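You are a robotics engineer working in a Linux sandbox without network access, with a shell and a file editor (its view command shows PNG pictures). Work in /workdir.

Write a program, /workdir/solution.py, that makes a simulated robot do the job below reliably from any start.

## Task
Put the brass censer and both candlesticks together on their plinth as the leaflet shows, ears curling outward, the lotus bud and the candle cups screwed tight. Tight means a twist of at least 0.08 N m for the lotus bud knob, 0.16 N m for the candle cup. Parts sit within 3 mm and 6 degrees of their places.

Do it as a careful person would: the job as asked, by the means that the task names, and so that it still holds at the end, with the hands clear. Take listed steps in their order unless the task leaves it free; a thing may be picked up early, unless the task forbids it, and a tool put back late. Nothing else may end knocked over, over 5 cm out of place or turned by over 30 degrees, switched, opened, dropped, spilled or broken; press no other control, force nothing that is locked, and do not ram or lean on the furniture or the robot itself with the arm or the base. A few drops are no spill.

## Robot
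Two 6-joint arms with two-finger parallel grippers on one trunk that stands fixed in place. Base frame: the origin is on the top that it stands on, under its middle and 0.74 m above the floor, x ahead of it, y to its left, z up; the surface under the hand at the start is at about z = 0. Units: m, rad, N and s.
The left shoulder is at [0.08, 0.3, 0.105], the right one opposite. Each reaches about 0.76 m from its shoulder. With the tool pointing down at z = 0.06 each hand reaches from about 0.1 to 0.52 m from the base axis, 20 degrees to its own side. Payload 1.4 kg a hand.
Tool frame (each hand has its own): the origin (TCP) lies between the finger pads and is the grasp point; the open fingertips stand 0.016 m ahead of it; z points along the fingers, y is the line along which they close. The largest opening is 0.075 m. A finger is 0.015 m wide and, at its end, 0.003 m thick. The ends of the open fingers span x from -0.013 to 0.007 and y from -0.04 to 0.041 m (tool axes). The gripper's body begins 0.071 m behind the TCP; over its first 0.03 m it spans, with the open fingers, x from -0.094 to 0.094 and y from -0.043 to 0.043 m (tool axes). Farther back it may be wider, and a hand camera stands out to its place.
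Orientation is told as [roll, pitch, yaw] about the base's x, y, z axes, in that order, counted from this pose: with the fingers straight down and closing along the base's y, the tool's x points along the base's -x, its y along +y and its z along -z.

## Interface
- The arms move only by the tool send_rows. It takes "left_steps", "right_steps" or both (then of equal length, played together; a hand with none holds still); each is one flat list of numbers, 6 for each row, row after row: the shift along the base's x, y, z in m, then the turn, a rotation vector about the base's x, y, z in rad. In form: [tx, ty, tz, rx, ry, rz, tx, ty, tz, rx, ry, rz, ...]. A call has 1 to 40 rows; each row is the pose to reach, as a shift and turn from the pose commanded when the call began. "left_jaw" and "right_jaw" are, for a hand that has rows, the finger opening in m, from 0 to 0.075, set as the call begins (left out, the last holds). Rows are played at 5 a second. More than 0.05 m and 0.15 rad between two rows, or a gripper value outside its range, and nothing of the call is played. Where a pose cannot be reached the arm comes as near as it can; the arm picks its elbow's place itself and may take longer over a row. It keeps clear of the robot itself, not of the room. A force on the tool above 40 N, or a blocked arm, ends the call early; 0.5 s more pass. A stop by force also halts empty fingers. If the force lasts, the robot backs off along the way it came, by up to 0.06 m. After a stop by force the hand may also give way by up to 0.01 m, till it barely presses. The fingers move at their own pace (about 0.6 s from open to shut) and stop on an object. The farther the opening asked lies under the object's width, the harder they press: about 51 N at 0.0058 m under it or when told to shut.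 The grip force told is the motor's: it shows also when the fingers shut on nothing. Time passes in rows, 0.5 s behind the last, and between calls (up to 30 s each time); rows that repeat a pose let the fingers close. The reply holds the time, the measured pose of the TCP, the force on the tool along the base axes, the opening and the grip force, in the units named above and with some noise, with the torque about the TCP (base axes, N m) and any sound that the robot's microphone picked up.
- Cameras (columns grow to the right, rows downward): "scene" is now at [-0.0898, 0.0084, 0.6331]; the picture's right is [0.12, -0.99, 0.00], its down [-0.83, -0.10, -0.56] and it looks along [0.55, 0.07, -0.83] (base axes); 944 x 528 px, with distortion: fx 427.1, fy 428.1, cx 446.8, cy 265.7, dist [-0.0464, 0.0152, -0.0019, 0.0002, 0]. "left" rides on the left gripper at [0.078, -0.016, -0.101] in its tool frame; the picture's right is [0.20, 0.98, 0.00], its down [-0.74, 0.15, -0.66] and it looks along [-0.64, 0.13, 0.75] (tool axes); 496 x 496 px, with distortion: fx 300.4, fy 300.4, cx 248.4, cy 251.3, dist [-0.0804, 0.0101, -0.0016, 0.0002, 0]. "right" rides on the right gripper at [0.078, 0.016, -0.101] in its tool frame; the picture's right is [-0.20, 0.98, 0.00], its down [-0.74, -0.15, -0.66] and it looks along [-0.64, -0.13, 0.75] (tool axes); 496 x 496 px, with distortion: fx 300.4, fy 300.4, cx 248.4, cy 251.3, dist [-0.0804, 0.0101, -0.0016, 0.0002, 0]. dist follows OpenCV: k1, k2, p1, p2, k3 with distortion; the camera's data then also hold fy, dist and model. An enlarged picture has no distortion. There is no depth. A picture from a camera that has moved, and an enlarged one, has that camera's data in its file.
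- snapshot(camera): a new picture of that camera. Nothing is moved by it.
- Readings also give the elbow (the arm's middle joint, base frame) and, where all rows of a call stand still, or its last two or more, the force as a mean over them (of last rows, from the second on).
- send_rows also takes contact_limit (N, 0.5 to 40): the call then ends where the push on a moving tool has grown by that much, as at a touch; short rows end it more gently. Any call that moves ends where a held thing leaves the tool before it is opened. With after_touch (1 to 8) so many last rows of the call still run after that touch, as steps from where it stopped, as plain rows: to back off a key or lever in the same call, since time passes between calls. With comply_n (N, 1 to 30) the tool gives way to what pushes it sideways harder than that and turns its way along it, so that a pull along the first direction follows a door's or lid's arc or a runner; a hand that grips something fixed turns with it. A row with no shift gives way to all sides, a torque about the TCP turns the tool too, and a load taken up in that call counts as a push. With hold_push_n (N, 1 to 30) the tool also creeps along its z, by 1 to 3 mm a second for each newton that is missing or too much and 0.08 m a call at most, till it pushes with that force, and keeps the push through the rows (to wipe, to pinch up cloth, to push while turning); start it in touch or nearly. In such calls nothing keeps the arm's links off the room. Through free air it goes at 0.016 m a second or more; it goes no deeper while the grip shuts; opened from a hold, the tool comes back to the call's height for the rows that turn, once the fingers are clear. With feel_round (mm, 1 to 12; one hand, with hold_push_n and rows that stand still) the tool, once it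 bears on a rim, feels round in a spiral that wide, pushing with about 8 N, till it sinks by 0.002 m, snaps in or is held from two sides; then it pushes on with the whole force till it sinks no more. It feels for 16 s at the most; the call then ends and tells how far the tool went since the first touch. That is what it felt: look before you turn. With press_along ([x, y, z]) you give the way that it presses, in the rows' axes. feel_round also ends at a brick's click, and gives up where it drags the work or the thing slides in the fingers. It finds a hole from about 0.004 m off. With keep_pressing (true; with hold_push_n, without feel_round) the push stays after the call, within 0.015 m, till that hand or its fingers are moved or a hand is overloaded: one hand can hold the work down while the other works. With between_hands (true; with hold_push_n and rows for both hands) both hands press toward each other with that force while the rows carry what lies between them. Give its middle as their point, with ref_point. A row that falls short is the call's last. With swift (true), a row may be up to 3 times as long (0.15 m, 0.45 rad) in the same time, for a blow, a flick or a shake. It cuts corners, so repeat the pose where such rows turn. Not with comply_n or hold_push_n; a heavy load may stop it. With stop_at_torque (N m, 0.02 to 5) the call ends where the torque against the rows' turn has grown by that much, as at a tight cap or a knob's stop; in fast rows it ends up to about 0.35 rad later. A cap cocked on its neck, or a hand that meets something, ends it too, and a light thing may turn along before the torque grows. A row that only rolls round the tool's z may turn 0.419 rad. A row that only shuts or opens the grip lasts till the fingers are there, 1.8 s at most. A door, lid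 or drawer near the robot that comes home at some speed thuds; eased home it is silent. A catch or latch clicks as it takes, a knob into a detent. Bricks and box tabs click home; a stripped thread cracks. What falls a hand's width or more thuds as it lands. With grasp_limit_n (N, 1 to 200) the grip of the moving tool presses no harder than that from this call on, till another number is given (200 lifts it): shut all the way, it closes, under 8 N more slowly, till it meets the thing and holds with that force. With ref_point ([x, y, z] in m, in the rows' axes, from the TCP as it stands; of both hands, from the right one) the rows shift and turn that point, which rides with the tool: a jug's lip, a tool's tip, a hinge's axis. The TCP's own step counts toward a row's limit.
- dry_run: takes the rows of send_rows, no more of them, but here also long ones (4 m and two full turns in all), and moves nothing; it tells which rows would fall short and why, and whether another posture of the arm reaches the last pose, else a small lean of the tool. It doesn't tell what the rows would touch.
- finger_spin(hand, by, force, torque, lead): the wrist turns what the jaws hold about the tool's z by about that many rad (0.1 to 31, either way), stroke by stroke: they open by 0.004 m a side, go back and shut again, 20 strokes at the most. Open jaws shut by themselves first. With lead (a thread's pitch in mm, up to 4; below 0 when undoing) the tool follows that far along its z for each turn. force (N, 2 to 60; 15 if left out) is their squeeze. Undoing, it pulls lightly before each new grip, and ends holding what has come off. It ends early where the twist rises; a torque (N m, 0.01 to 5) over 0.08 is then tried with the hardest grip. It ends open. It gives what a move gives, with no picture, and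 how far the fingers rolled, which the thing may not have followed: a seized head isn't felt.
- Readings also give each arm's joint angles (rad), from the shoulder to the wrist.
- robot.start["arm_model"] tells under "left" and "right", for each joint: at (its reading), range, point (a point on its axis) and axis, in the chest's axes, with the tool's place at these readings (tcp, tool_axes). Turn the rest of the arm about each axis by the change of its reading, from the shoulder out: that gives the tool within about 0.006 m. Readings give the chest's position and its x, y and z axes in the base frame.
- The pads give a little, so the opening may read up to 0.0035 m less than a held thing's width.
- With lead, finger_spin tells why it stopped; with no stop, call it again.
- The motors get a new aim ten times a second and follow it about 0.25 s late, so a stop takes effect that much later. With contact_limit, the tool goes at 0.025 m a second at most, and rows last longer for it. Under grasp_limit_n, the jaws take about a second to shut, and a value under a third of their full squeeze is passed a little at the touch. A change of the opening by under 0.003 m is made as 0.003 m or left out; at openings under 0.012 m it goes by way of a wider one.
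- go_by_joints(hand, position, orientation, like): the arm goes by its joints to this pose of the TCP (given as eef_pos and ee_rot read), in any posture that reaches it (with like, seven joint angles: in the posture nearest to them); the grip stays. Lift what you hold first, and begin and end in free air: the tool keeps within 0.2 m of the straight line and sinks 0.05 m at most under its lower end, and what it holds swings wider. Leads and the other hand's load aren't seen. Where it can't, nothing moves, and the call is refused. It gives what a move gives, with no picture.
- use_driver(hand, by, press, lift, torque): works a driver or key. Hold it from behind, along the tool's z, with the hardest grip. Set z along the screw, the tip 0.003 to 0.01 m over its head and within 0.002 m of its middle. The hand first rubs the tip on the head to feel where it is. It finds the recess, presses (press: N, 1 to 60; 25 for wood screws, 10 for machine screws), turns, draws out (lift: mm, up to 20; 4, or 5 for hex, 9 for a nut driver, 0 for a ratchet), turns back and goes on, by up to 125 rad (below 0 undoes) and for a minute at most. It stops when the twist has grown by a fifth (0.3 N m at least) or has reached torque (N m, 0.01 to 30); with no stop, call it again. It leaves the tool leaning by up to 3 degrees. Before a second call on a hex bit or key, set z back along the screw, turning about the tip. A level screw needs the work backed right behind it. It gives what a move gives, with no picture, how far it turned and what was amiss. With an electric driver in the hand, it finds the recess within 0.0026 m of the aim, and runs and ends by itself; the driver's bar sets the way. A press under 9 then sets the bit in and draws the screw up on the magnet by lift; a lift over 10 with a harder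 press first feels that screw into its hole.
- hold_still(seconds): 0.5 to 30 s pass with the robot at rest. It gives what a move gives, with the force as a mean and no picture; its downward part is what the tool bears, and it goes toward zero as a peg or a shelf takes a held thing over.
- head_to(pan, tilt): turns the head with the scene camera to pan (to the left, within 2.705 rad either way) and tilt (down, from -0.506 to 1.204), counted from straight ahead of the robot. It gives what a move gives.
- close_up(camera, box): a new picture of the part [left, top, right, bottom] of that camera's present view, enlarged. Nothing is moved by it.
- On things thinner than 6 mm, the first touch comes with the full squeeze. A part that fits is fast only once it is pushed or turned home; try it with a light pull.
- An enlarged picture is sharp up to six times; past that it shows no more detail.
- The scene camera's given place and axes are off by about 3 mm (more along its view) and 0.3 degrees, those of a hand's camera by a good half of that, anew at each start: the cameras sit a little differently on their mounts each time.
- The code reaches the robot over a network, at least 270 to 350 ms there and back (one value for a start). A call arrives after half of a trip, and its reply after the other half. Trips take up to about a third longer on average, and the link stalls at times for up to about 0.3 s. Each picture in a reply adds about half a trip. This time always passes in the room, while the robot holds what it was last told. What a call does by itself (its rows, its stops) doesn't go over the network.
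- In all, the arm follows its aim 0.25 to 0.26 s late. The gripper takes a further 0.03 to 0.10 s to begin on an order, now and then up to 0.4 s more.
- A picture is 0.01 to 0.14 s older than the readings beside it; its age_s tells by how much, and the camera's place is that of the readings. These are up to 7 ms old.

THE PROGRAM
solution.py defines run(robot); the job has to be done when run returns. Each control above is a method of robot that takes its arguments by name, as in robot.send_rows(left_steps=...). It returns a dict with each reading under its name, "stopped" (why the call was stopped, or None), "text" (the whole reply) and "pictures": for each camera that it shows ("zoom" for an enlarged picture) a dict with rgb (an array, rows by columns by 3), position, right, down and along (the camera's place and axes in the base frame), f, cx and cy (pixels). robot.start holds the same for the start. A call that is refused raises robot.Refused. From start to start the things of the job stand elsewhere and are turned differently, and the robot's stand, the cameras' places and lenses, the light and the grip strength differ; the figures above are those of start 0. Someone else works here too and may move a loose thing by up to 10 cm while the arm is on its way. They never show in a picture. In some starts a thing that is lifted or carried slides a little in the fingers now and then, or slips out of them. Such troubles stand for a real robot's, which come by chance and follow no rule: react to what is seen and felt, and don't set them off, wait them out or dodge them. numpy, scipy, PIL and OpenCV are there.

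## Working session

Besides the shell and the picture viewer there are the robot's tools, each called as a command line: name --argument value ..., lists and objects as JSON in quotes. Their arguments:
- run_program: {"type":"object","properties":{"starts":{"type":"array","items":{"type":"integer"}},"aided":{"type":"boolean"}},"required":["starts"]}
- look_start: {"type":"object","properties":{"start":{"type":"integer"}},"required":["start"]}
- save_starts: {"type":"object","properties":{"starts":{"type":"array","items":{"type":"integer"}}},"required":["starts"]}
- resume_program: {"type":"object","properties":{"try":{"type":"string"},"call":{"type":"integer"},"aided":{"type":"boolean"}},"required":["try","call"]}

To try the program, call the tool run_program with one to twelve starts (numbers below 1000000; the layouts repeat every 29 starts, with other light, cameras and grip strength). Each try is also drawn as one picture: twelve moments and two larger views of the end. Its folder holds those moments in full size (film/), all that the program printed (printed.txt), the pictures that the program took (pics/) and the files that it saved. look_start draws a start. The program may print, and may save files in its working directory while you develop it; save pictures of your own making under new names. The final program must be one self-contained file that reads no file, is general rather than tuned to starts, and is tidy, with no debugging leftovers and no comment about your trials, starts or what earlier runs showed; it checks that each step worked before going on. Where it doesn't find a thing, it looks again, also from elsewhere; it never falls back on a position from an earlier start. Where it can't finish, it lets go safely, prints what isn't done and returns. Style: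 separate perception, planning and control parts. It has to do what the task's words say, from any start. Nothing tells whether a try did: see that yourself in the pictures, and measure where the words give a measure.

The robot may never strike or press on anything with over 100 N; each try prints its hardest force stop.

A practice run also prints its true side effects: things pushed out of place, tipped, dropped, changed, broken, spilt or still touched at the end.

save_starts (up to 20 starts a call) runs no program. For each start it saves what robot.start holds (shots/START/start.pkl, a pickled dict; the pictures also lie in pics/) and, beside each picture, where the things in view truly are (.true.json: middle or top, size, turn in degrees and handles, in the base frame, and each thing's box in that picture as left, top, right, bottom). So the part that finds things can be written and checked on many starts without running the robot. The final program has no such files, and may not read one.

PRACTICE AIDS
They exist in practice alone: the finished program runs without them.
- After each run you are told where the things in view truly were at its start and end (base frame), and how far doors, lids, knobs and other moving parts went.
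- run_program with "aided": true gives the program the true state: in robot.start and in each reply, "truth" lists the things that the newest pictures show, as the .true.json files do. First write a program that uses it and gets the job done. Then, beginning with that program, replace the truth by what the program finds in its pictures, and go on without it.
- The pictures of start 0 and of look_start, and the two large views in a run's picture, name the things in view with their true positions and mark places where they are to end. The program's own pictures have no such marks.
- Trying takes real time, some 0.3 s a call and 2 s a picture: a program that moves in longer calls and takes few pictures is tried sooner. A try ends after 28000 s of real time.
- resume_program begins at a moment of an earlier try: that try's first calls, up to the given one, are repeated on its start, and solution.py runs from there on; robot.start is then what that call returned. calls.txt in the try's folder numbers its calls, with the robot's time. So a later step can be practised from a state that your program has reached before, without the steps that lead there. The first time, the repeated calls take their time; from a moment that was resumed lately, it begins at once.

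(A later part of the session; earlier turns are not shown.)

```bash
cd /workdir && cat src/30_view.py src/35_fit.py
```

```text
# =============================================================================
# Perception: pictures and calibration
# =============================================================================

def told_pose(picture):
    """The camera's pose as the robot tells it: x right, y down, z along the view."""
    axes = np.c_[picture["right"], picture["down"], picture["along"]]
    return make_pose(Rotation.from_matrix(axes).as_matrix(), picture["position"])


class View:
    """A picture with its lens and the best known pose of its camera."""

    def __init__(self, picture, camera, pose=None, q=None, lag=0.0):
        self.rgb = picture.get("rgb")
        self.camera, self.q, self.lag = camera, q, lag
        self.told = told_pose(picture)
        self.pose = self.told if pose is None else pose
        self.focal = np.array([picture["f"], picture.get("fy", picture["f"])], float)
        self.centre = np.array([picture["cx"], picture["cy"]], float)
        self.distortion = np.array(picture.get("dist", np.zeros(5)), float)
        self.size = np.array(self.rgb.shape[1::-1])
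        self.slopes = {}

    def smooth(self):
        return cv2.GaussianBlur(self.rgb.astype(np.float32), (0, 0), 0.7)

    @property
    def eye(self):
        return self.pose[:3, 3]

    def scale_at(self, point):
        """Pixels to a metre at a point."""
        return self.focal[0] / max(norm(point - self.eye), 0.05)

    def patch(self, middle, half, factor):
        """The square of this view around a pixel, scaled by factor; half is half its new side."""
        patch = copy.copy(self)
        corner = np.asarray(middle) * factor - half
        patch.size = np.full(2, 2 * half)
        source = cv2.GaussianBlur(self.rgb, (0, 0), 0.4 / factor) if factor < 0.7 else self.rgb
        patch.rgb = patch.smooth = cv2.warpAffine(source, np.c_[np.eye(2) * factor, -corner], patch.size.tolist())
        patch.focal, patch.centre, patch.slopes = self.focal * factor, self.centre * factor - corner, {}
        return patch

    def colours_at(self, points):
        """The colours at a grid of points; black where they are out of view."""
        return cv2.remap(self.smooth, self.pixels(points).astype(np.float32), None, cv2.INTER_LINEAR)

    def pixels(self, points):
        """Pixels of points in the base frame; far outside for points behind the camera."""
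        local = apply(inverse(self.pose), points)
        flat = np.clip(local[..., :2] / np.maximum(local[..., 2:], 1e-3), -3, 3)
        if self.distortion.any():
            k1, k2, p1, p2, k3 = self.distortion
            x, y = flat[..., 0], flat[..., 1]
            r = np.minimum(x * x + y * y, 2.0)
            flat = flat * (1 + r * (k1 + r * (k2 + r * k3)))[..., None] + np.stack(
                [2 * p1 * x * y + p2 * (r + 2 * x * x), p1 * (r + 2 * y * y) + 2 * p2 * x * y], -1)
        return np.where(local[..., 2:] > 1e-3, flat * self.focal + self.centre, -1e4)

    def inside(self, pixels, border=0):
        return ((pixels >= border) & (pixels <= self.size - 1 - border)).all(-1)

    def flatten(self, pixels):
        """Pixels as undistorted points on the plane z = 1 of the camera."""
        flat = (np.asarray(pixels, float).reshape(-1, 1, 2) - self.centre) / self.focal
        return cv2.undistortPointsIter(flat, np.eye(3), self.distortion, None, None, (3, 30, 1e-9))[:, 0]

    def rays(self, pixels):
        flat = self.flatten(pixels)
        return unit(np.c_[flat, np.ones(len(flat))]) @ self.pose[:3, :3].T

    def on_level(self, pixels, height=0.0):
        """Where the rays through pixels meet the level plane at height."""
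        rays = self.rays(pixels)
        return self.eye + rays * ((height - self.eye[2]) / np.minimum(rays[:, 2], -1e-3))[:, None]


def level_grid(xs, ys, step, height):
    """Points on a level plane, rows along y and columns along x."""
    x, y = np.meshgrid(np.arange(*xs, step), np.arange(*ys, step))
    return np.dstack([x, y, np.full_like(x, height)])


def white_balance(view):
    """Gains that give the table its usual blue-grey in this camera."""
    colours = view.colours_at(level_grid((0.1, 0.5), (-0.45, 0.45), 0.01, 0.0)).reshape(-1, 3)
    colours = colours[(colours.mean(1) > 60) & (colours.mean(1) < 170)]
    hues = colours / colours.mean(1, keepdims=True)
    hues = hues[hues[:, 2] - hues[:, 0] >= np.percentile(hues[:, 2] - hues[:, 0], 35)]
    return np.array([0.905, 1.02, 1.075]) / np.median(hues, 0)


def past_fingers(view):
    """The part of a wide picture that open fingers leave free."""
    mask = np.full(view.size[::-1], view.camera == "scene", np.uint8)
    width, height = view.size
    mask[:int(0.37 * height)] = mask[:int(0.75 * height), int(0.37 * width):int(0.63 * width)] = 1
    return mask


def find_features(view):
    grey = cv2.cvtColor(view.rgb, cv2.COLOR_RGB2GRAY)
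    finder = cv2.SIFT_create(1200, contrastThreshold=0.012, enable_precise_upscale=True)
    points, codes = finder.detectAndCompute(grey, past_fingers(view))
    if len(points) < 2:
        return np.zeros((0, 2)), np.zeros((0, 128), np.float32)
    return view.flatten([p.pt for p in points]), np.sqrt(codes / codes.sum(1, keepdims=True))


def match_features(first, second):
    """Index pairs of features that look alike and fit one two-view geometry."""
    if min(len(first[0]), len(second[0])) < 12:
        return []
    likeness = first[1] @ second[1].T
    index, best = np.arange(len(likeness)), likeness.argmax(1)
    top = likeness[index, best]
    mutual = top >= likeness.max(0)[best]
    likeness[index, best] = 0
    good = index[mutual & (1 - top < 0.55 * (1 - likeness.max(1)))]
    if len(good) < 12:
        return []
    _, kept = cv2.findEssentialMat(first[0][good], second[0][best[good]], np.eye(3), cv2.RANSAC, 0.99, 0.003, 200)
    if kept is None or kept.sum() < 12:
        return []
    good = good[kept[:, 0] > 0]
    return list(zip(good, best[good]))


def track_features(views):
    """Features seen in three or more views: first guesses of their places, and their sightings."""
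    features = [find_features(view) for view in views]
    parent = {}

    def root(node):
        while parent.setdefault(node, node) != node:
            parent[node] = node = parent[parent[node]]
        return node

    for i, j in itertools.combinations(range(len(views)), 2):
        if views[i].pose[:3, 2] @ views[j].pose[:3, 2] > 0.4:
            for a, b in match_features(features[i], features[j]):
                first, second = root((i, a)), root((j, b))
                parent[first] = second
    tracks = {}
    for node in list(parent):
        tracks.setdefault(root(node), []).append(node)
    places, sightings = [], []
    for track in tracks.values():
        if len(track) < 3 or len({i for i, _ in track}) < len(track):
            continue
        eyes = np.array([views[i].pose[:3, 3] for i, _ in track])
        rays = unit(np.array([views[i].pose[:3, :3] @ np.r_[features[i][0][k], 1] for i, k in track]))
        across = np.eye(3) - rays[:, :, None] * rays[:, None, :]
        place = np.linalg.solve(across.sum(0) + 1e-3 * np.eye(3),
                                np.einsum("nij,nj->i", across, eyes) + 1e-3 * (eyes[0] + rays[0]))
        if ((place - eyes) * rays).sum(1).min() < 0.15:
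            place = eyes[0] + 3 * rays[0]
        sightings += [(i, len(places), *features[i][0][k]) for i, k in track]
        places.append(place)
    return np.array(places), np.array(sightings)


class Rig:
    """Turns told camera poses into true ones, once calibrated from overlapping pictures."""

    JOINT_SCATTER = np.array([0.06, 0.015, 0.015, 0.03, 0.04, 0.04]) * DEG
    HEAD_SPREAD = np.r_[3 * MM, 3 * MM, 6 * MM, [0.3 * DEG] * 3]

    def __init__(self, start):
        self.arms = {side: Arm(side) for side in SIDES}
        self.told_mounts = {}
        for side in SIDES:
            model = start["arm_model"][side]
            axes = Rotation.from_matrix(np.array(model["tool_axes"]).T).as_matrix()
            tool = make_pose(axes, start[side + "_eef_pos"])
            self.told_mounts[side] = inverse(tool) @ told_pose(start["pictures"][side])
        self.mounts = dict(self.told_mounts)
        self.gains = {camera: white_balance(View(picture, camera)) for camera, picture in start["pictures"].items()}
        self.head_error = np.zeros(6)
        self.levelling = np.eye(4)
        self.landmarks = np.zeros((0, 3))

    def view(self, picture, camera, lag=0.0, payload=0.0):
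        view = View(picture, camera, lag=lag)
        view.rgb = cv2.transform(view.rgb, np.diag(self.gains[camera]))
        if camera != "scene":
            view.q = self.arms[camera].backward(view.told @ inverse(self.told_mounts[camera]))
        view.pose = self.camera_pose(view, payload)
        return view

    def camera_pose(self, view, payload=0.0):
        if view.camera == "scene":
            return self.levelling @ view.told @ nudge(np.eye(4), self.head_error)
        return self.arms[view.camera].true_pose(view.q, view.lag, payload) @ self.mounts[view.camera]

    def scatter(self, view):
        """Covariance of a camera's true pose about the calibrated one."""
        floor = np.diag(np.r_[[0.15 * MM] * 3, [0.02 * DEG] * 3] ** 2)
        if view.camera == "scene":
            return floor
        steps = self.arms[view.camera].jacobian(view.q, view.pose[:3, 3]) * self.JOINT_SCATTER
        return floor + steps @ steps.T

    def move_frame(self, change):
        """Carries the whole calibration into a corrected base frame."""
        self.levelling = change @ self.levelling
        self.landmarks = apply(change, self.landmarks)
        for arm in self.arms.values():
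            errors = arm.errors.copy()
            errors[:6] = difference(change @ arm.true_links[0], arm.links[0])
            arm.set_errors(errors)

    def model_terms(self, views, poses):
        """Normal equations that tie the cameras' poses to the arms' and head's errors."""
        count, per_arm = 6 * len(views), len(Arm.ERROR_MEAN)
        slots = {"left": slice(count, count + per_arm), "right": slice(count + per_arm, count + 2 * per_arm),
                 "scene": slice(count + 2 * per_arm, None)}
        leeway = np.r_[Arm.error_spread(), Arm.error_spread(), self.HEAD_SPREAD]
        away = np.r_[np.concatenate([self.arms[s].errors - Arm.ERROR_MEAN for s in SIDES]), self.head_error]
        normal = np.diag(np.r_[np.zeros(count), leeway ** -2.0])
        slope = np.r_[np.zeros(count), away / leeway ** 2]
        for i, (view, pose) in enumerate(zip(views, poses)):
            view.pose = self.camera_pose(view)
            rows = np.zeros((6, len(slope)))
            rows[:, 6 * i:6 * i + 6] = np.eye(6)
            if view.camera == "scene":
                rows[:, slots["scene"]] = -np.kron(np.eye(2), view.told[:3, :3])
            else:
                arm = self.arms[view.camera]
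                rows[:, slots[view.camera]] = -arm.error_jacobian(view.q, view.lag, view.pose[:3, 3])
            used = np.flatnonzero(rows.any(0))
            weighted = rows[:, used].T @ np.linalg.inv(self.scatter(view))
            normal[np.ix_(used, used)] += weighted @ rows[:, used]
            slope[used] += weighted @ difference(pose, view.pose)
        return normal, slope, slots

    def calibrate(self, views):
        """Bundle adjustment. Returns how many sightings fit in each view."""
        places, sightings = track_features(views)
        if len(places) < 50:
            return np.zeros(len(views), int)
        seen_by, seen, flat = sightings[:, 0].astype(int), sightings[:, 1].astype(int), sightings[:, 2:]
        focal = np.array([view.focal[0] for view in views])[seen_by]
        poses, count = np.array([view.pose for view in views]), 6 * len(views)
        rows = np.arange(2 * len(seen))
        for step in range(24):
            reach = places[seen] - poses[seen_by, :3, 3]
            local = np.einsum("nij,ni->nj", poses[seen_by, :3, :3], reach)
            depth = np.maximum(local[:, 2:], 0.03)
            residual = (local[:, :2] / depth - flat) * focal[:, None]
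            miss, tolerance = norm(residual), max(0.5, 30 * 0.7 ** step)
            weight = (local[:, 2] > 0.03) / np.sqrt(1 + (miss / tolerance) ** 2) / max(0.5, tolerance / 3)
            lens = np.concatenate([np.tile(np.eye(2), (len(seen), 1, 1)), -(local[:, :2] / depth)[..., None]], 2)
            by_place = np.einsum("nak,njk->naj", lens * (focal * weight / depth[:, 0])[:, None, None],
                                 poses[seen_by, :3, :3])
            by_camera = np.concatenate([-by_place, np.cross(by_place, reach[:, None])], 2)
            cameras, points = (
                sparse.csr_matrix((block.ravel(), (rows.repeat(width), (width * index.repeat(2)[:, None]
                                                                       + np.arange(width)).ravel())),
                                  shape=(len(rows), width * total))
                for block, index, width, total in ((by_camera, seen_by, 6, len(views)),
                                                   (by_place, seen, 3, len(places))))
            residual = (residual * weight[:, None]).ravel()
            blocks = np.eye(3) * (30 / np.maximum(norm(places), 0.5) ** 2)[:, None, None]
            np.add.at(blocks, seen, np.einsum("nai,naj->nij", by_place, by_place))
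            solved = sparse.bsr_matrix((np.linalg.inv(blocks), np.arange(len(places)), np.arange(len(places) + 1)))
            coupling, pull = cameras.T @ points, points.T @ residual
            normal, slope, slots = self.model_terms(views, poses)
            normal[:count, :count] += (cameras.T @ cameras - coupling @ solved @ coupling.T).toarray()
            slope[:count] += cameras.T @ residual - coupling @ (solved @ pull)
            change = -np.linalg.solve(normal, slope)
            places -= (solved @ (pull + coupling.T @ change[:count])).reshape(-1, 3)
            poses = np.array([nudge(pose, c) for pose, c in zip(poses, change[:count].reshape(-1, 6))])
            self.head_error = self.head_error + change[slots["scene"]]
            for side, arm in self.arms.items():
                arm.set_errors(arm.errors + change[slots[side]])
        for view, pose in zip(views, poses):
            view.pose = pose
        self.landmarks = places[np.bincount(seen[miss < 1], minlength=len(places)) >= 4]
        return np.bincount(seen_by[miss < 1], minlength=len(views))


# =============================================================================
# Perception: fitting shapes to outlines
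# =============================================================================

def spread(*values):
    """A pose covariance from spreads in mm (x, y, z) and degrees (about x, y, z)."""
    return np.diag((np.array(values, float) * np.repeat([MM, DEG], 3)) ** 2)


def doubt_at(doubt, frame, point):
    """A covariance given in a frame's axes about its origin, as one in the base's axes about point."""
    carry = np.kron(np.eye(2), frame[:3, :3])
    carry[:3, 3:] = np.cross(frame[:3, :3].T, point - frame[:3, 3]).T
    return carry @ doubt @ carry.T


def tint(rgb, look):
    """How much colours lean toward a material: about 1 on it, 0 on the table."""
    red, green, blue = (rgb[..., i].astype(np.float32) for i in range(3))
    if look == "brass":
        return np.clip((np.minimum(green, 1.1 * red) - blue) / (green + blue + 16) / 0.3, 0, 1.3)
    if look == "wood":
        return np.clip((red - np.minimum(green, blue)) / (red + blue + 16) / 0.12 + 0.4, 0, 1.3)
    return np.zeros_like(red)


def hulls_of(view, body):
    """For each piece: its corners on the picture's hull, in order, and their pixels."""
    pixels, first, hulls = view.pixels(apply(body.pose, body.shape.corners)), 0, []
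    for piece in body.shape.pieces:
        own = pixels[first:first + len(piece.corners)]
        first += len(own)
        order = cv2.convexHull(own.astype(np.float32), returnPoints=False)[:, 0] if own.min() > -9e3 else []
        hulls.append((order, own[order]))
    return hulls


def paint(mask, hulls):
    for _, pixels in hulls:
        if len(pixels) > 2:
            cv2.fillConvexPoly(mask, np.round(pixels * 16).astype(np.int32), 1, shift=4)
    return mask


def silhouette(view, bodies):
    mask = np.zeros(view.size[::-1], np.uint8)
    for body in bodies:
        pixels = view.pixels(body.box)
        if (pixels.max(0) > 0).all() and (pixels.min(0) < view.size).all():
            paint(mask, hulls_of(view, body))
    return mask


def hidden(eye, points, bodies, margin=0.0):
    """Which points have one of the bodies, grown by margin, between them and the eye."""
    out = np.zeros(len(points), bool)
    for body in bodies:
        back = inverse(body.pose)
        start = apply(back, eye)
        ways = apply(back, points) - start
        along = np.clip((body.shape.middle - start) @ ways.T / (ways ** 2).sum(1), 0, 1)
        near = np.flatnonzero(norm(start + along[:, None] * ways - body.shape.middle) < body.shape.radius + margin)
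        for piece in body.shape.pieces if len(near) else ():
            height, rate = piece.planes[:, :3] @ start + piece.planes[:, 3] - margin, ways[near] @ piece.planes[:, :3].T
            cross = -height / np.where(abs(rate) < 1e-12, 1e-12, rate)
            enter = np.where(rate <= -1e-12, cross, 0.1).max(1)
            leave = np.where(rate > -1e-12, cross, 1).min(1)
            out[near] |= np.maximum(enter, 0.1) < np.minimum(leave, 1 - 3 * MM / norm(ways[near]))
    return out


class Outline:
    """Points on the visible outer outline of a body in a view, with their outward normals."""

    def __init__(self, view, body, others=(), count=220):
        hulls = hulls_of(view, body)
        extent = np.ptp(np.clip(view.pixels(body.box), 0, view.size), axis=0).sum()
        gap = max(1.0, 2 * extent / count)
        columns = []
        for piece, (order, pixels) in zip(body.shape.pieces, hulls):
            if piece.give is None or len(order) < 3:
                continue
            sides = np.roll(pixels, -1, 0) - pixels
            run = np.r_[0, np.cumsum(norm(sides))]
            marks = np.arange(gap * (0.37 * len(columns) % 1), run[-1], gap)
            edge = np.minimum(np.searchsorted(run, marks, "right") - 1, len(order) - 1)
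            start, end = order[edge], np.roll(order, -1)[edge]
            share = ((marks - run[edge]) / np.maximum(norm(sides)[edge], 1e-9))[:, None]
            normals = unit(sides[edge])[:, ::-1] * [1, -1]
            normals *= np.sign(((pixels[edge] - pixels.mean(0)) * normals).sum(1))[:, None]
            grazing = piece.round & (piece.corners[start, 2] != piece.corners[end, 2])
            columns.append((piece.corners[start] * (1 - share) + piece.corners[end] * share, normals,
                            np.maximum(piece.give, 0.012 * grazing), np.full(len(marks), piece.look)))
        if not columns:
            columns = [(np.zeros((0, 3)), np.zeros((0, 2)), np.zeros(0), np.zeros(0, str))]
        points, normals, give, looks = (np.concatenate(c) for c in zip(*columns))
        places = apply(body.pose, points)
        pixels = view.pixels(places)
        own = paint(np.zeros(view.size[::-1], np.uint8), hulls)
        alike = silhouette(view, [o for o in others if o.shape.look == body.shape.look])

        def covered(mask, distance):
            spot = np.clip(np.round(pixels + distance * normals).astype(int), 0, view.size - 1)
            return mask[spot[:, 1], spot[:, 0]] > 0

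        keep = view.inside(pixels, 3) & ~covered(own, 1.6) & ~covered(own, 3.5)
        self.whole = max(keep.sum(), 1)
        keep &= ~covered(alike, 0) & ~covered(alike, 4)
        keep[keep] = ~hidden(view.eye, places[keep], others, 0.7 * MM)
        self.points, self.normals, self.give, self.looks = points[keep], normals[keep], give[keep], looks[keep]
        self.pixels = pixels[keep]
        self.scale = view.scale_at(body.middle)
        self.spacing = gap / self.scale

    def __len__(self):
        return len(self.points)


def tint_slopes(view, look, shrink):
    """Gradient of the tint, in a picture made smaller by shrink; its length is at most 1."""
    key = look, shrink
    if key not in view.slopes:
        small = view.rgb if shrink == 1 else cv2.resize(view.rgb, None, fx=1 / shrink, fy=1 / shrink,
                                                        interpolation=cv2.INTER_AREA)
        level = cv2.GaussianBlur(np.minimum(tint(small, look), 1), (0, 0), 1.0)
        slope = np.dstack([cv2.Sobel(level, cv2.CV_32F, 1, 0), cv2.Sobel(level, cv2.CV_32F, 0, 1)]) / 8
        view.slopes[key] = slope / np.sqrt((slope ** 2).sum(2, keepdims=True) + 0.1 ** 2)
    return view.slopes[key]


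def best_shift(view, outline, reach, shrink=None):
    """The shift in pixels, within reach, that lays an outline best on the picture, and its score."""
    look = outline.looks[0]
    shrink = shrink or max(1, int(round(reach / 12)), int(outline.scale / 1500))
    slopes, used = tint_slopes(view, look, shrink), outline.looks == look
    steps = np.arange(-int(reach / shrink) - 1, int(reach / shrink) + 2)
    spots = np.round((outline.pixels[used] + 0.5) / shrink - 0.5).astype(int)
    columns = np.clip(spots[:, :1] + steps, 0, slopes.shape[1] - 1)
    rows = np.clip(spots[:, 1:] + steps, 0, slopes.shape[0] - 1)
    facing = -np.einsum("nrck,nk->nrc", slopes[rows[:, :, None], columns[:, None, :]],
                        outline.normals[used].astype(np.float32))
    score = (np.maximum(facing, 0) ** 2).mean(0)
    score *= 1 - 0.1 * (steps[:, None] ** 2 + steps ** 2) / steps[-1] ** 2
    row, column = np.unravel_index(score.argmax(), score.shape)
    return np.array([steps[column], steps[row]]) * float(shrink), float(score.max())


def edges_near(view, outline, reach):
    """For each outline point, the likeliest edges along its normal: offsets (px) and weights."""
    offsets = np.arange(-reach - 5, reach + 5.1, 0.5, dtype=np.float32)
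    line = outline.pixels[:, None] + offsets[:, None] * outline.normals[:, None]
    sideways = outline.normals[:, None, ::-1] * [1, -1]
    colours = sum(cv2.remap(view.smooth, (line + s * sideways).astype(np.float32), None, cv2.INTER_LINEAR,
                            borderMode=cv2.BORDER_REPLICATE) for s in (-1.2, 0, 1.2)) / 3
    level = np.zeros(colours.shape[:2], np.float32)
    for look in set(outline.looks):
        level[outline.looks == look] = np.minimum(tint(colours[outline.looks == look], look), 1)
    slope = norm(colours[:, 4:] - colours[:, :-4])[:, 7:-7]
    left, here, right = slope[:, :-2], slope[:, 1:-1], slope[:, 2:]
    inner = np.maximum(level[:, :-20], level[:, 5:-15])
    outer = np.minimum(level[:, 15:-5], level[:, 20:])
    sense = np.clip(0.25 + 1.5 * (inner - outer), 0.03, 1) * np.clip(1.25 - outer, 0.1, 1)
    sense[outline.looks == "steel"] = 0.6
    contrast = here / (colours[:, 10:-10].mean(2) + 40)
    weight = sense * contrast ** 2 / (contrast ** 2 + 0.06 ** 2) * (here >= left) * (here > right)
    place = offsets[10:-10] + 0.25 * (left - right) / np.minimum(left - 2 * here + right, -1e-6)
    best = np.argsort(-weight, 1)[:, :3]
    weight = np.take_along_axis(weight, best, 1)
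    return np.where(weight > 0, np.take_along_axis(place, best, 1), 0), weight


def fit_bodies(bodies, views, others=(), loose=None, reach=0.004):
    """Moves bodies so that their outlines lie on the pictures' edges, within their doubts.

    loose gives each view's pose covariance. reach is how far off a body may be.
    Sets each body's pose, doubt, support (the share of its outline that was found)
    and evidence (by what length the found outline outweighs the rest).
    """
    loose = loose or [spread(0.3, 0.3, 0.3, 0.04, 0.04, 0.04)] * len(views)
    views = [copy.copy(view) for view in views]
    things = list(bodies) + views
    priors = [thing.pose for thing in things]
    pairs = list(itertools.product(range(len(views)), range(len(bodies))))
    posed = 6 * len(things)
    stiffness = block_diag(*[np.linalg.inv(c) for c in [b.doubt for b in bodies] + list(loose)],
                           np.eye(len(views)) / 0.25 ** 2, np.eye(len(pairs)) / 1.2 ** 2)
    extra = np.zeros(len(views) + len(pairs))
    normal, found = stiffness, {}
    for stage, (search, width) in enumerate(((0, 3.0), (6, 2.5), (4, 1.4), (3, 0.9))):
        sets = []
        for pair, (v, b) in enumerate(pairs):
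            view, body = views[v], bodies[b]
            outline = Outline(view, body, [o for o in bodies if o is not body] + list(others))
            if len(outline) < 10:
                continue
            grow = max(1.0, outline.scale / 3500)
            if stage == 0:
                move, score = best_shift(view, outline, reach * outline.scale)
                if score < 0.12:
                    continue
                offsets, weights = (outline.normals @ move)[:, None], np.ones((len(outline), 1))
            else:
                offsets, weights = edges_near(view, outline, int(search * grow))
            if stage < 2:
                weights = weights * (outline.looks != "steel")[:, None]
            sets.append((pair, outline, offsets, weights, width * grow))
        for _ in range(2 if stage == 0 else 4):
            away = np.r_[np.concatenate([difference(t.pose, p) for t, p in zip(things, priors)]), extra]
            normal, slope, found = stiffness.copy(), stiffness @ away, {}
            for pair, outline, offsets, weights, sigma in sets:
                v, b = pairs[pair]
                view, body = views[v], bodies[b]
                places = apply(body.pose, outline.points)
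                local = apply(inverse(view.pose), places)
                pull = np.c_[outline.normals, -(outline.normals * local[:, :2]).sum(1) / local[:, 2]]
                pull = (pull * view.focal[0] / local[:, 2:]) @ view.pose[:3, :3].T
                give = outline.give * abs((pull @ body.pose[:3, :3])[:, :2] * outline.points[:, :2]).sum(1)
                bias, swell = v, len(views) + pair
                moved = ((view.pixels(places) - outline.pixels) * outline.normals).sum(1) + extra[bias]
                misses = (moved + give * (extra[swell] - 1))[:, None] - offsets
                widths = np.hypot(sigma, give)[:, None] if stage else np.full((len(outline), 1), 1e3)
                odds = weights * np.exp(-0.5 * (misses / widths) ** 2)
                trust = odds.sum(1) / (odds.sum(1) + 0.12)
                miss = (odds * misses).sum(1) / (odds.sum(1) + 1e-9)
                noise = np.hypot(np.hypot(0.3 if stage else 1.5, 0.08 * MM * outline.scale), 0.8 * give)
                weight = trust / noise ** 2 * min(1.0, 25 / len(outline))
                rows = np.c_[pull, np.cross(places - body.pose[:3, 3], pull),
                             -pull, -np.cross(places - view.eye, pull), np.ones(len(pull)), give]
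                used = np.r_[6 * b + np.arange(6), 6 * (len(bodies) + v) + np.arange(6), posed + bias, posed + swell]
                normal[np.ix_(used, used)] += rows.T @ (rows * weight[:, None])
                slope[used] += rows.T @ (weight * miss)
                found[v, b] = outline, trust, miss
            change = -np.linalg.solve(normal, slope)
            for thing, step in zip(things, change[:posed].reshape(-1, 6)):
                thing.pose = nudge(thing.pose, step)
            extra += change[posed:]
    covariance = np.linalg.inv(normal)
    for b, body in enumerate(bodies):
        seen = [(outline, trust) for (_, own), (outline, trust, _) in found.items() if own == b]
        body.support = float(np.concatenate([trust for _, trust in seen]).mean()) if seen else 0.0
        body.evidence = sum((trust - 0.55).sum() * outline.spacing for outline, trust in seen)
        body.doubt = covariance[6 * b:6 * b + 6, 6 * b:6 * b + 6]
    return found
```

```bash
cd /workdir && cat src/60_drive.py; cat dev/rec.py; cat dev/ofl.py
```

```text
# =============================================================================
# Control: talking to the robot
# =============================================================================

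def line_between(start, end, speed):
    """Poses along a straight way, about speed (m) apart; the last step is a short one."""
    step = difference(end, start)
    count = int(max(norm(step[:3]) / speed, norm(step[3:]) / min(6 * speed, 0.1))) + 1
    shares = np.r_[(np.arange(count) + 0.6) / count, 1.0]
    return np.array([nudge(start, share * step) for share in shares])


def step_sizes(poses):
    """Length and angle of each step in a row of poses."""
    spins = Rotation.from_matrix(poses[1:, :3, :3] @ np.swapaxes(poses[:-1, :3, :3], 1, 2))
    return norm(np.diff(poses[:, :3, 3], axis=0)), spins.magnitude()


class Driver:
    """Keeps the robot's readings and commands, moves its hands, and takes its pictures.

    A hand's payload is what its motors' aims are set to bear, in kg; a negative one presses down.
    """

    BACKLASH = 0.0026
    FRICTION = np.array([3, 5, 3, 4, 3, 4]) * 1e-3

    def __init__(self, robot):
        self.robot = robot
        self.rig = Rig(robot.start)
        self.arms = self.rig.arms
        self.readings = robot.start
        self.q = {side: self.read_angles(side) for side in SIDES}
        self.command = dict(self.q)
        self.lag = dict.fromkeys(SIDES, 0.0)
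        self.payload = dict.fromkeys(SIDES, 0.0)
        self.load_point = {side: np.zeros(3) for side in SIDES}
        self.trim = {side: np.zeros(6) for side in SIDES}
        self.lenses = dict(robot.start["pictures"])

    def read_angles(self, side):
        spin = Rotation.from_euler("xyz", self.readings[side + "_ee_rot"]).as_matrix()
        q = self.arms[side].backward(make_pose(spin, self.readings[side + "_eef_pos"]) @ FINGERS_DOWN)
        return np.delete(self.readings[side + "_joint angles"], 2) if np.isnan(q).any() else q

    def frames(self, side):
        """Where the arm's joints and its tool truly are."""
        return self.arms[side].true_frames(self.q[side], self.lag[side], self.payload[side])

    def pose(self, side):
        return self.frames(side)[6]

    def width(self, side):
        return self.readings[side + "_width"]

    def call(self, name, passed=None, **arguments):
        try:
            reply = getattr(self.robot, name)(**arguments)
        except self.robot.Refused as refusal:
            raise Trouble(f"the robot refused {name}: {refusal}") from refusal
        if "left_eef_pos" in reply:
            self.readings = reply
            for side in SIDES:
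                self.note_angles(side, self.read_angles(side), (passed or {}).get(side, []))
        return reply

    def note_angles(self, side, q, passed=()):
        """Keeps new motor angles, and follows the first joint through its backlash."""
        turns = [angle for angle in passed if abs(angle - q[0]) > 0.02]
        for step in np.diff([self.q[side][0], *turns, q[0]]):
            self.lag[side] = float(np.clip(self.lag[side] - step / self.BACKLASH, -1, 1))
        self.q[side] = q

    def play(self, side, path, jaw=None, **options):
        """Plays rows of motor aims. Returns why they were stopped, if they were."""
        arm, corners = self.arms[side], np.r_[[self.command[side]], path]
        lengths, angles = step_sizes(arm.forward(corners))
        counts = np.maximum(lengths / 0.044, angles / 0.138).astype(int) + 1
        path = np.concatenate([np.linspace(a, b, n + 1)[1:] for a, b, n in zip(corners, corners[1:], counts)])
        if jaw is not None:
            options[side + "_jaw"] = float(jaw)
        for rows in np.array_split(path, range(40, len(path), 40)):
            origin = arm.forward(self.command[side])
            options[side + "_steps"] = np.ravel([difference(pose, origin) for pose in arm.forward(rows)]).tolist()
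            reply = self.call("send_rows", {side: rows[:, 0]}, **options)
            self.command[side] = rows[-1]
            stopped = reply["stopped"] or ("out of reach" if "out of reach" in reply["text"] else None)
            if stopped:
                self.relax(side)
                return stopped
        return None

    def relax(self, side):
        """Sets the robot's command, and the one kept here, to where the arm is."""
        self.payload[side], self.trim[side] = max(self.payload[side], 0.0), np.zeros(6)
        limits = JOINT_RANGE + [0.01, -0.01]
        self.command[side] = np.clip(self.q[side] + self.bearing(side, self.q[side]), *limits.T)
        pose = self.arms[side].forward(self.command[side])
        angles = Rotation.from_matrix((pose @ FINGERS_DOWN)[:3, :3]).as_euler("xyz")
        with contextlib.suppress(Trouble):
            self.call("go_by_joints", hand=side, position=pose[:3, 3].tolist(), orientation=angles.tolist(),
                      like=np.insert(self.command[side], 2, 0).tolist())

    def bearing(self, side, q, payload=None):
        """The lead of the motors' aims that bears a payload."""
        payload = self.payload[side] if payload is None else payload
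        return self.arms[side].lead(q, self.load_point[side], np.multiply.outer(payload, GRAVITY * UP))

    def swing(self, side, waypoints, speed=0.035, jaw=None):
        """Takes the arm along a polyline of joint angles, easing in and out."""
        corners = np.r_[[self.q[side]], np.reshape(waypoints, (-1, 6))]
        dense = np.concatenate([np.linspace(a, b, 12, endpoint=False) for a, b in zip(corners, corners[1:])]
                               + [corners[-1:]])
        lengths, angles = step_sizes(self.arms[side].forward(dense))
        cost = np.r_[0, np.cumsum(np.maximum(lengths / speed, angles / 0.125) + 1e-9)]
        ramp = 0.35 * np.arange(1.0, np.ceil(cost[-1]) + 3)
        pace = np.minimum(1, np.minimum(ramp, ramp[::-1]))
        q = np.array([np.interp(np.cumsum(pace) / pace.sum() * cost[-1], cost, column) for column in dense.T]).T
        self.trim[side] = np.zeros(6)
        return self.play(side, q + self.bearing(side, q), jaw)

    def trace(self, side, poses, payloads=None, learn=0.0, **options):
        """Takes the tool through true poses, making up for load, friction and backlash.

        learn is how much of the miss at the end is trimmed away from now on.
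        """
        arm = self.arms[side]
        payloads = np.broadcast_to(self.payload[side] if payloads is None else payloads, len(poses))
        last, *q = arm.solve(np.r_[[self.pose(side)], poses], 0.0, np.r_[self.payload[side], payloads])
        if (arm.margin(np.array(q)) < -0.03).any():
            raise Trouble(f"the {side} arm cannot follow its way")
        senses = [np.zeros(6)]
        for angles in q:
            moved = np.clip(np.nan_to_num(angles - last) / 0.002, -1, 1)
            senses.append(np.clip(senses[-1] + 2 * moved * (abs(moved) > 0.4), -1, 1))
            last = np.where(abs(moved) <= 0.4, last, angles)
        senses, q = np.array(senses[1:]), np.array(q)
        q[:, 0] += arm.errors[48] * (senses[:, 0] - self.lag[side] * (1 - abs(senses[:, 0])))
        self.payload[side] = float(payloads[-1])
        stopped = self.play(side, q + self.bearing(side, q, payloads) + self.trim[side] + senses * self.FRICTION,
                            **options)
        if not stopped:
            self.trim[side] = self.trim[side] + learn * (q[-1] - self.q[side])
        return stopped

    def glide(self, side, pose, speed=0.012, learn=0.6, payload=None, late=False, **options):
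        """Takes the tool straight to a true pose, by speed (m) a row at most.

        A new payload is taken up in the first rows, or with late in the last ones.
        """
        poses, old = line_between(self.pose(side), pose, speed), self.payload[side]
        ramp = (len(poses) - 2, len(poses)) if late else (0, min(3, len(poses)))
        payloads = np.interp(np.arange(len(poses)) + 1, ramp, (old, old if payload is None else payload))
        return self.trace(side, poses, payloads, learn, **options)

    def set_jaw(self, side, width):
        return self.play(side, np.tile(self.command[side], (4, 1)), width)

    def turn_head(self, pan, tilt):
        self.call("head_to", pan=float(pan), tilt=float(tilt))
        return self.snapshot("scene")

    def snapshot(self, camera):
        self.lenses[camera] = self.call("snapshot", camera=camera)["pictures"][camera]
        return self.view_of(self.lenses[camera], camera)

    def view_of(self, picture, camera):
        if camera != "scene":
            self.note_angles(camera, self.rig.view(picture, camera).q)
        return self.rig.view(picture, camera, self.lag.get(camera, 0.0), self.payload.get(camera, 0.0))

    def wide_view(self, camera):
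        """The camera's lens at its present pose, to work out what it would show."""
        view = self.rig.view(self.lenses[camera], camera)
        if camera != "scene":
            view.pose = self.pose(camera) @ self.rig.mounts[camera]
        return view

    def close_up(self, camera, points, border=0.012):
        """An enlarged picture of points with a border (m) around them; None if they are out of view."""
        wide = self.wide_view(camera)
        pixels = wide.pixels(points)
        pixels = pixels[wide.inside(pixels, -40)]
        if not len(pixels):
            return None
        pad = border * wide.scale_at(np.mean(points, 0))
        low, high = pixels.min(0) - pad, pixels.max(0) + pad
        half = np.minimum(np.maximum((high - low) / 2, wide.size.min() / 12), wide.size / 2)
        middle = np.clip((low + high) / 2, half, wide.size - half)
        box = np.round(np.r_[middle - half, middle + half]).astype(int).tolist()
        return self.view_of(self.call("close_up", camera=camera, box=box)["pictures"]["zoom"], camera)


class Mover:
    """Takes the arms through free air."""

    def __init__(self, driver, scene, rng):
        self.driver, self.scene, self.rng = driver, scene, rng

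    def grip(self, side):
        return self.scene.grip if self.scene.grip and self.scene.grip.side == side else None

    def bodies(self, side):
        """An arm as it stands, with the part in its hand."""
        frames, grip = self.driver.frames(side), self.grip(side)
        if grip:
            grip.part.pose = frames[6] @ grip.pose
        return robot_bodies(side, frames, self.driver.width(side)) + ([grip.part] if grip else [])

    def obstacles(self, side):
        return self.scene.things() + self.bodies(OTHER[side])

    def gaps(self, side, q):
        return clearance(self.driver.arms[side], q, self.driver.width(side), self.obstacles(side), self.grip(side))

    def route(self, side, goal, jaw=0.0):
        """Postures, close together, along a clear way to a goal."""
        start = self.driver.q[side]
        if np.isnan(goal).any():
            raise Trouble(f"the {side} arm does not reach there")
        corners = Router(self.driver.arms[side], start, goal, max(jaw, self.driver.width(side)), self.obstacles(side),
                         self.grip(side), self.scene.floor()).route(self.rng)
        if corners is None:
            raise Trouble(f"the {side} arm has no clear way")
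        return np.concatenate([np.linspace(a, b, 11)[1:] for a, b in zip([start, *corners], corners)])

    def follow(self, side, route, jaw=None):
        grip = self.grip(side)
        self.check(side, self.driver.swing(side, route, 0.028 if grip else 0.038, jaw))

    def check(self, side, stopped=None):
        """Raises Trouble if the part has left the hand, or the move was stopped."""
        grip = self.grip(side)
        if grip and (self.driver.width(side) < 0.35 * grip.hold.width or "left the tool" in str(stopped)):
            self.scene.forget(grip.part)
            self.driver.payload[side] = 0.0
            raise Trouble(f"the {grip.part.shape.name} slipped out of the fingers")
        if stopped:
            raise Trouble(f"the {side} arm was stopped: {stopped}")

    def travel(self, side, goal, jaw=None):
        if abs(self.driver.q[side] - goal).max() > 0.03:
            self.follow(side, self.route(side, goal, jaw or 0.0), jaw)

    def rise(self, side):
        """Takes a hand up above all parts by a short way."""
        arm, q = self.driver.arms[side], self.driver.q[side]
        if self.driver.pose(side)[2, 3] > 0.21:
            return
        postures = waypoints_between(arm, np.array([q, q]), 200, 0.7, self.rng)
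        postures = postures[(arm.forward(postures)[:, 2, 3] > 0.22) & (self.gaps(side, postures) > 0.02)]
        if len(postures):
            self.travel(side, postures[norm((postures - q) * JOINT_WEIGHTS).argmin()])

    def park(self, side):
        if self.scene.missing():
            self.rise(side)
        self.travel(side, parked(self.driver.arms[side]))


import pickle, time, traceback
np.set_printoptions(precision=4,suppress=True,linewidth=200)
_LOG=open('log.txt','w')
_REC=None
def log(*a): print(f'[{_REC.n if _REC else 0} {_REC.clock if _REC else 0:.0f}s]',*a,file=_LOG,flush=True)
class Recorder:
    def __init__(s,robot):
        global _REC; _REC=s
        s._r=robot; s.start=robot.start; s.Refused=robot.Refused; s.n=0; s.f=open('rec.pkl','wb'); s.truth=robot.start.get('truth'); s.clock=0
    def __getattr__(s,name):
        def f(**k):
            r=getattr(s._r,name)(**k); s.n+=1; s.clock=r.get('clock',s.clock)
            if r.get('truth'): s.truth=r['truth']
            pickle.dump(dict(n=s.n,name=name,args=k,reply={a:b for a,b in r.items() if a!='pictures'},npic=len(r['pictures'])),s.f); s.f.flush()
            extra=[l for l in r['text'].split('\n') if not l.startswith(('left_','right_','chest','clock','head pan','truth')) and 'joints allow' not in l]
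            if r['stopped'] or (extra and name not in('snapshot','close_up')): log(name,'STOPPED' if r['stopped'] else 'says',r['stopped'],extra)
            return r
        return f
_VF=open('views.pkl','wb')
def keep(tag,view,**k):
    pickle.dump(dict(tag=tag,n=getattr(view,'n',_REC.n),camera=view.camera,pose=view.pose,q=view.q,lag=view.lag,**k),_VF); _VF.flush()
import io
_SHAPES=lambda:{s.name:s for s in list(PARTS)+[PLINTH,EAR_POST,POST]}
class _P(pickle.Pickler):
    def persistent_id(s,o):
        if isinstance(o,Shape) and o.name in _SHAPES(): return ('shape',o.name)
        if isinstance(o,Recorder): return ('robot',)
        if isinstance(o,Hold):
            for sh in PARTS:
                if o in sh.holds: return ('hold',sh.name,sh.holds.index(o))
        if isinstance(o,View): return ('none',)
        if isinstance(o,np.ndarray) and o.ndim==3 and o.dtype==np.uint8: return ('img',o.shape)
class _U(pickle.Unpickler):
    def find_class(s,m,n): return globals()[n] if m=='solution_x' else super().find_class(m,n)
    def persistent_load(s,p): return _SHAPES()[p[1]] if p[0]=='shape' else _SHAPES()[p[1]].holds[p[2]] if p[0]=='hold' else _REC if p[0]=='robot' else np.zeros(p[1],np.uint8) if p[0]=='img' else None
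def checkpoint(o,tag=''):
    import sys,types
    m=sys.modules.setdefault('solution_x',types.ModuleType('solution_x'))
    for k,c in list(globals().items()):
        if isinstance(c,type) and c.__module__==__name__ or isinstance(c,type) and c.__module__=='solution_x': c.__module__='solution_x'; setattr(m,k,c)
    log('CHECKPOINT',_REC.n,tag); f=open(f'ck_{_REC.n}.pkl','wb'); _P(f).dump(o); f.close()
def restore(run,n):
    import glob
    o=_U(open(glob.glob(f'/workdir/runs/{run}')[0]+f'/ck_{n}.pkl','rb')).load(); return o
def mm(step): return (np.array(step)/np.repeat([MM,DEG],3)).round(1)

_view_of=Driver.view_of
def _vo(s,picture,camera):
    v=_view_of(s,picture,camera); v.n=_REC.n; return v
Driver.view_of=_vo
def log_fit(L,tag,bodies,views,prior,found,without,reach):
    d=L.driver
    pri=[(([(p.corners,p.look,p.give,p.round) for p in n.pieces] if not isinstance(n,str) else n),p,c) for n,p,c in prior]
    pickle.dump(dict(tag='fit',what=tag,n=_REC.n,views=[(v.n,v.camera,v.pose) for v in views],prior=pri,post=[b.pose for b in bodies],support=[b.support for b in bodies],reach=reach,
        others=[(b.shape.name,b.pose) for b in L.blockers([*bodies,*without]) if b.shape.look!='robot'],frames={s:d.frames(s) for s in SIDES},widths={s:d.width(s) for s in SIDES},gains=d.rig.gains),_VF); _VF.flush()
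    log('  ',tag,' | '.join(f"{b.shape.name} {mm(difference(b.pose,p[1]))} {b.support:.2f} {[(len(found[k][0]),round(float(found[k][1].mean()),2)) for k in found if k[1]==i]}" for i,(b,p) in enumerate(zip(bodies,prior))))
def after_survey(job):
    sc=job.scene; checkpoint(job,'survey')
    L=[b for b in sc.fixtures if b.shape.name=='leaflet']
    log('LEAFLET',[(b.pose[:3,3].round(3),round(yaw_of(b.pose)/DEG),b.shape.low.round(3),b.shape.high.round(3)) for b in L],'MISSING',[s.name for s in sc.missing()])
    if L and _REC.truth:
        P=apply(L[0].pose,L[0].shape.corners); job.lookout.face(P.mean(0),200); keep('leaflet',job.driver.close_up('scene',P,0.0))
import sys,glob,pickle,time,json,os,functools
sys.path.insert(0,"/workdir/dev")
for f in sorted(glob.glob('/workdir/src/[0-8]*.py')): exec(compile(open(f).read(),f,'exec'))
from off import load
np.set_printoptions(precision=4,suppress=True,linewidth=220)
_REC=None
def log(*a): print('  LOG',*a)
def keep(*a,**k): pass
def log_fit(*a,**k): pass
def checkpoint_(*a): pass
class Recorder: pass
_src=open('/workdir/dev/rec.py').read(); exec(_src[_src.index('import io'):_src.index('_view_of=')])
def loadall(f):
    o=[]
    with open(f,'rb') as h:
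        while True:
            try: o.append(pickle.load(h))
            except (EOFError,pickle.UnpicklingError): return o
def rundir(r):
    return r if '/' in r else sorted(glob.glob(f'/workdir/runs/{r}'))[-1]
@functools.cache
def recs(run): return loadall(rundir(run)+'/rec.pkl')
@functools.cache
def picfiles(run):
    run=rundir(run); rec=recs(run); fs=sorted(glob.glob(run+'/pics/*.png'),key=lambda f:int(os.path.basename(f).split('_')[0]))
    fs=[f for f in fs if not os.path.basename(f).startswith('000_')]; M={};k=0
    for r in rec:
        if r['npic'] and k<len(fs): M[r['n']]=fs[k]
        k+=r['npic']
    return M
@functools.cache
def gains(run):
    return {c:white_balance(View(load(rundir(run)+f'/pics/000_{c}.png'),c)) for c in('scene','left','right')}
def view_at(run,n,camera,pose):
    v=View(load(picfiles(run)[n]),camera,pose); v.rgb=cv2.transform(v.rgb,np.diag(gains(run)[camera])); v.n=n; return v
@functools.cache
def records(run): return loadall(rundir(run)+'/views.pkl')
def kept(run,n):
    k=[k for k in records(run) if k['tag']!='fit' and k['n']==n][0]; v=view_at(run,n,k['camera'],k['pose']); v.info=k; return v
def shapes(): return {s.name:s for s in list(PARTS)+[PLINTH,EAR_POST,POST]}
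def fits(run,what=None): return [k for k in records(run) if k['tag']=='fit' and (what is None or k['what'] in what)]
def shape_of(n): return shapes()[n] if isinstance(n,str) else Shape('stack',[Piece(*p) for p in n])
def setup(run,k):
    S=shapes(); V=[view_at(run,*v) for v in k['views']]; B=[Body(shape_of(n),p,c) for n,p,c in k['prior']]
    O=[Body(S[n],p) for n,p in k['others'] if n in S]
    for s in SIDES: O+=robot_bodies(s,k['frames'][s],k['widths'][s])
    return B,V,O
def replay(run,k):
    B,V,O=setup(run,k); found=fit_bodies(B,V,O,[Lookout.LOOSE[v.camera] for v in V],k['reach']); return B,V,O,found
def upright(v,im=None):
    im=v.rgb if im is None else im
    return im if v.camera=='scene' else im[::-1,::-1]
def label(im,t):
    im=np.ascontiguousarray(im); cv2.putText(im,str(t),(4,16),0,0.5,(0,255,0),2); return im
def overlay(v,bodies,found=None,vi=0,crop=False,size=400,gam=0.75):
    P=np.concatenate([v.pixels(b.box) for b in bodies]); lo=np.clip(P.min(0)-8,0,v.size); hi=np.clip(P.max(0)+8,0,v.size)
    if not crop: lo,hi=np.zeros(2),v.size
    s=size/max((hi-lo).max(),10); im=cv2.warpAffine(v.rgb,np.array([[s,0,-lo[0]*s],[0,s,-lo[1]*s]]),(size,int((hi-lo)[1]*s)),flags=cv2.INTER_CUBIC); im=(255*(im/255.)**gam).astype(np.uint8)
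    for bi,b in enumerate(bodies):
        if found is not None:
            if (vi,bi) not in found: continue
            o,t,_=found[vi,bi]
        else: o=Outline(v,b); t=np.ones(len(o))
        for u,k in zip(v.pixels(apply(b.pose,o.points)),t): cv2.circle(im,tuple(int(a) for a in (u-lo)*s*16),14,(0,255,0) if k>0.5 else (255,0,0),-1,cv2.LINE_AA,4)
    return np.ascontiguousarray(upright(v,im))
def wire(v,bodies,im=None,col=(0,255,0)):
    im=np.ascontiguousarray((255*(v.rgb/255.)**0.7).astype(np.uint8)) if im is None else im
    for b in bodies:
        for o,P in hulls_of(v,b):
            if len(P)>2: cv2.polylines(im,[np.round(P*16).astype(np.int32)],True,col,1,cv2.LINE_AA,4)
    return im
def sheet(ims,W=450,cols=3,out='/tmp/m.png'):
    ims=[cv2.resize(im,None,fx=W/im.shape[1],fy=W/im.shape[1],interpolation=cv2.INTER_AREA) for im in ims]; rows=[]
    for i in range(0,len(ims),cols):
        r=ims[i:i+cols]; H=max(x.shape[0] for x in r); row=np.hstack([np.pad(x,((0,H-x.shape[0]),(0,0),(0,0))) for x in r]); rows.append(np.pad(row,((0,0),(0,W*cols-row.shape[1]+3),(0,0))))
    cv2.imwrite(out,np.vstack(rows)[...,::-1])
def raw(run,n):
    f=picfiles(run)[n]; im=cv2.imread(f)[...,::-1]; r=[r for r in recs(run) if r['n']==n][0]
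    if r['args'].get('camera') in SIDES: im=im[::-1,::-1]
    return im
def show_fit(run,k,size=400,crop=False):
    B,V,O,found=replay(run,k); return [label(overlay(v,B,found,i,crop,size),f"{k['what']} {v.n} "+' '.join(f'{b.support:.2f}' for b in B)) for i,v in enumerate(V)]
```

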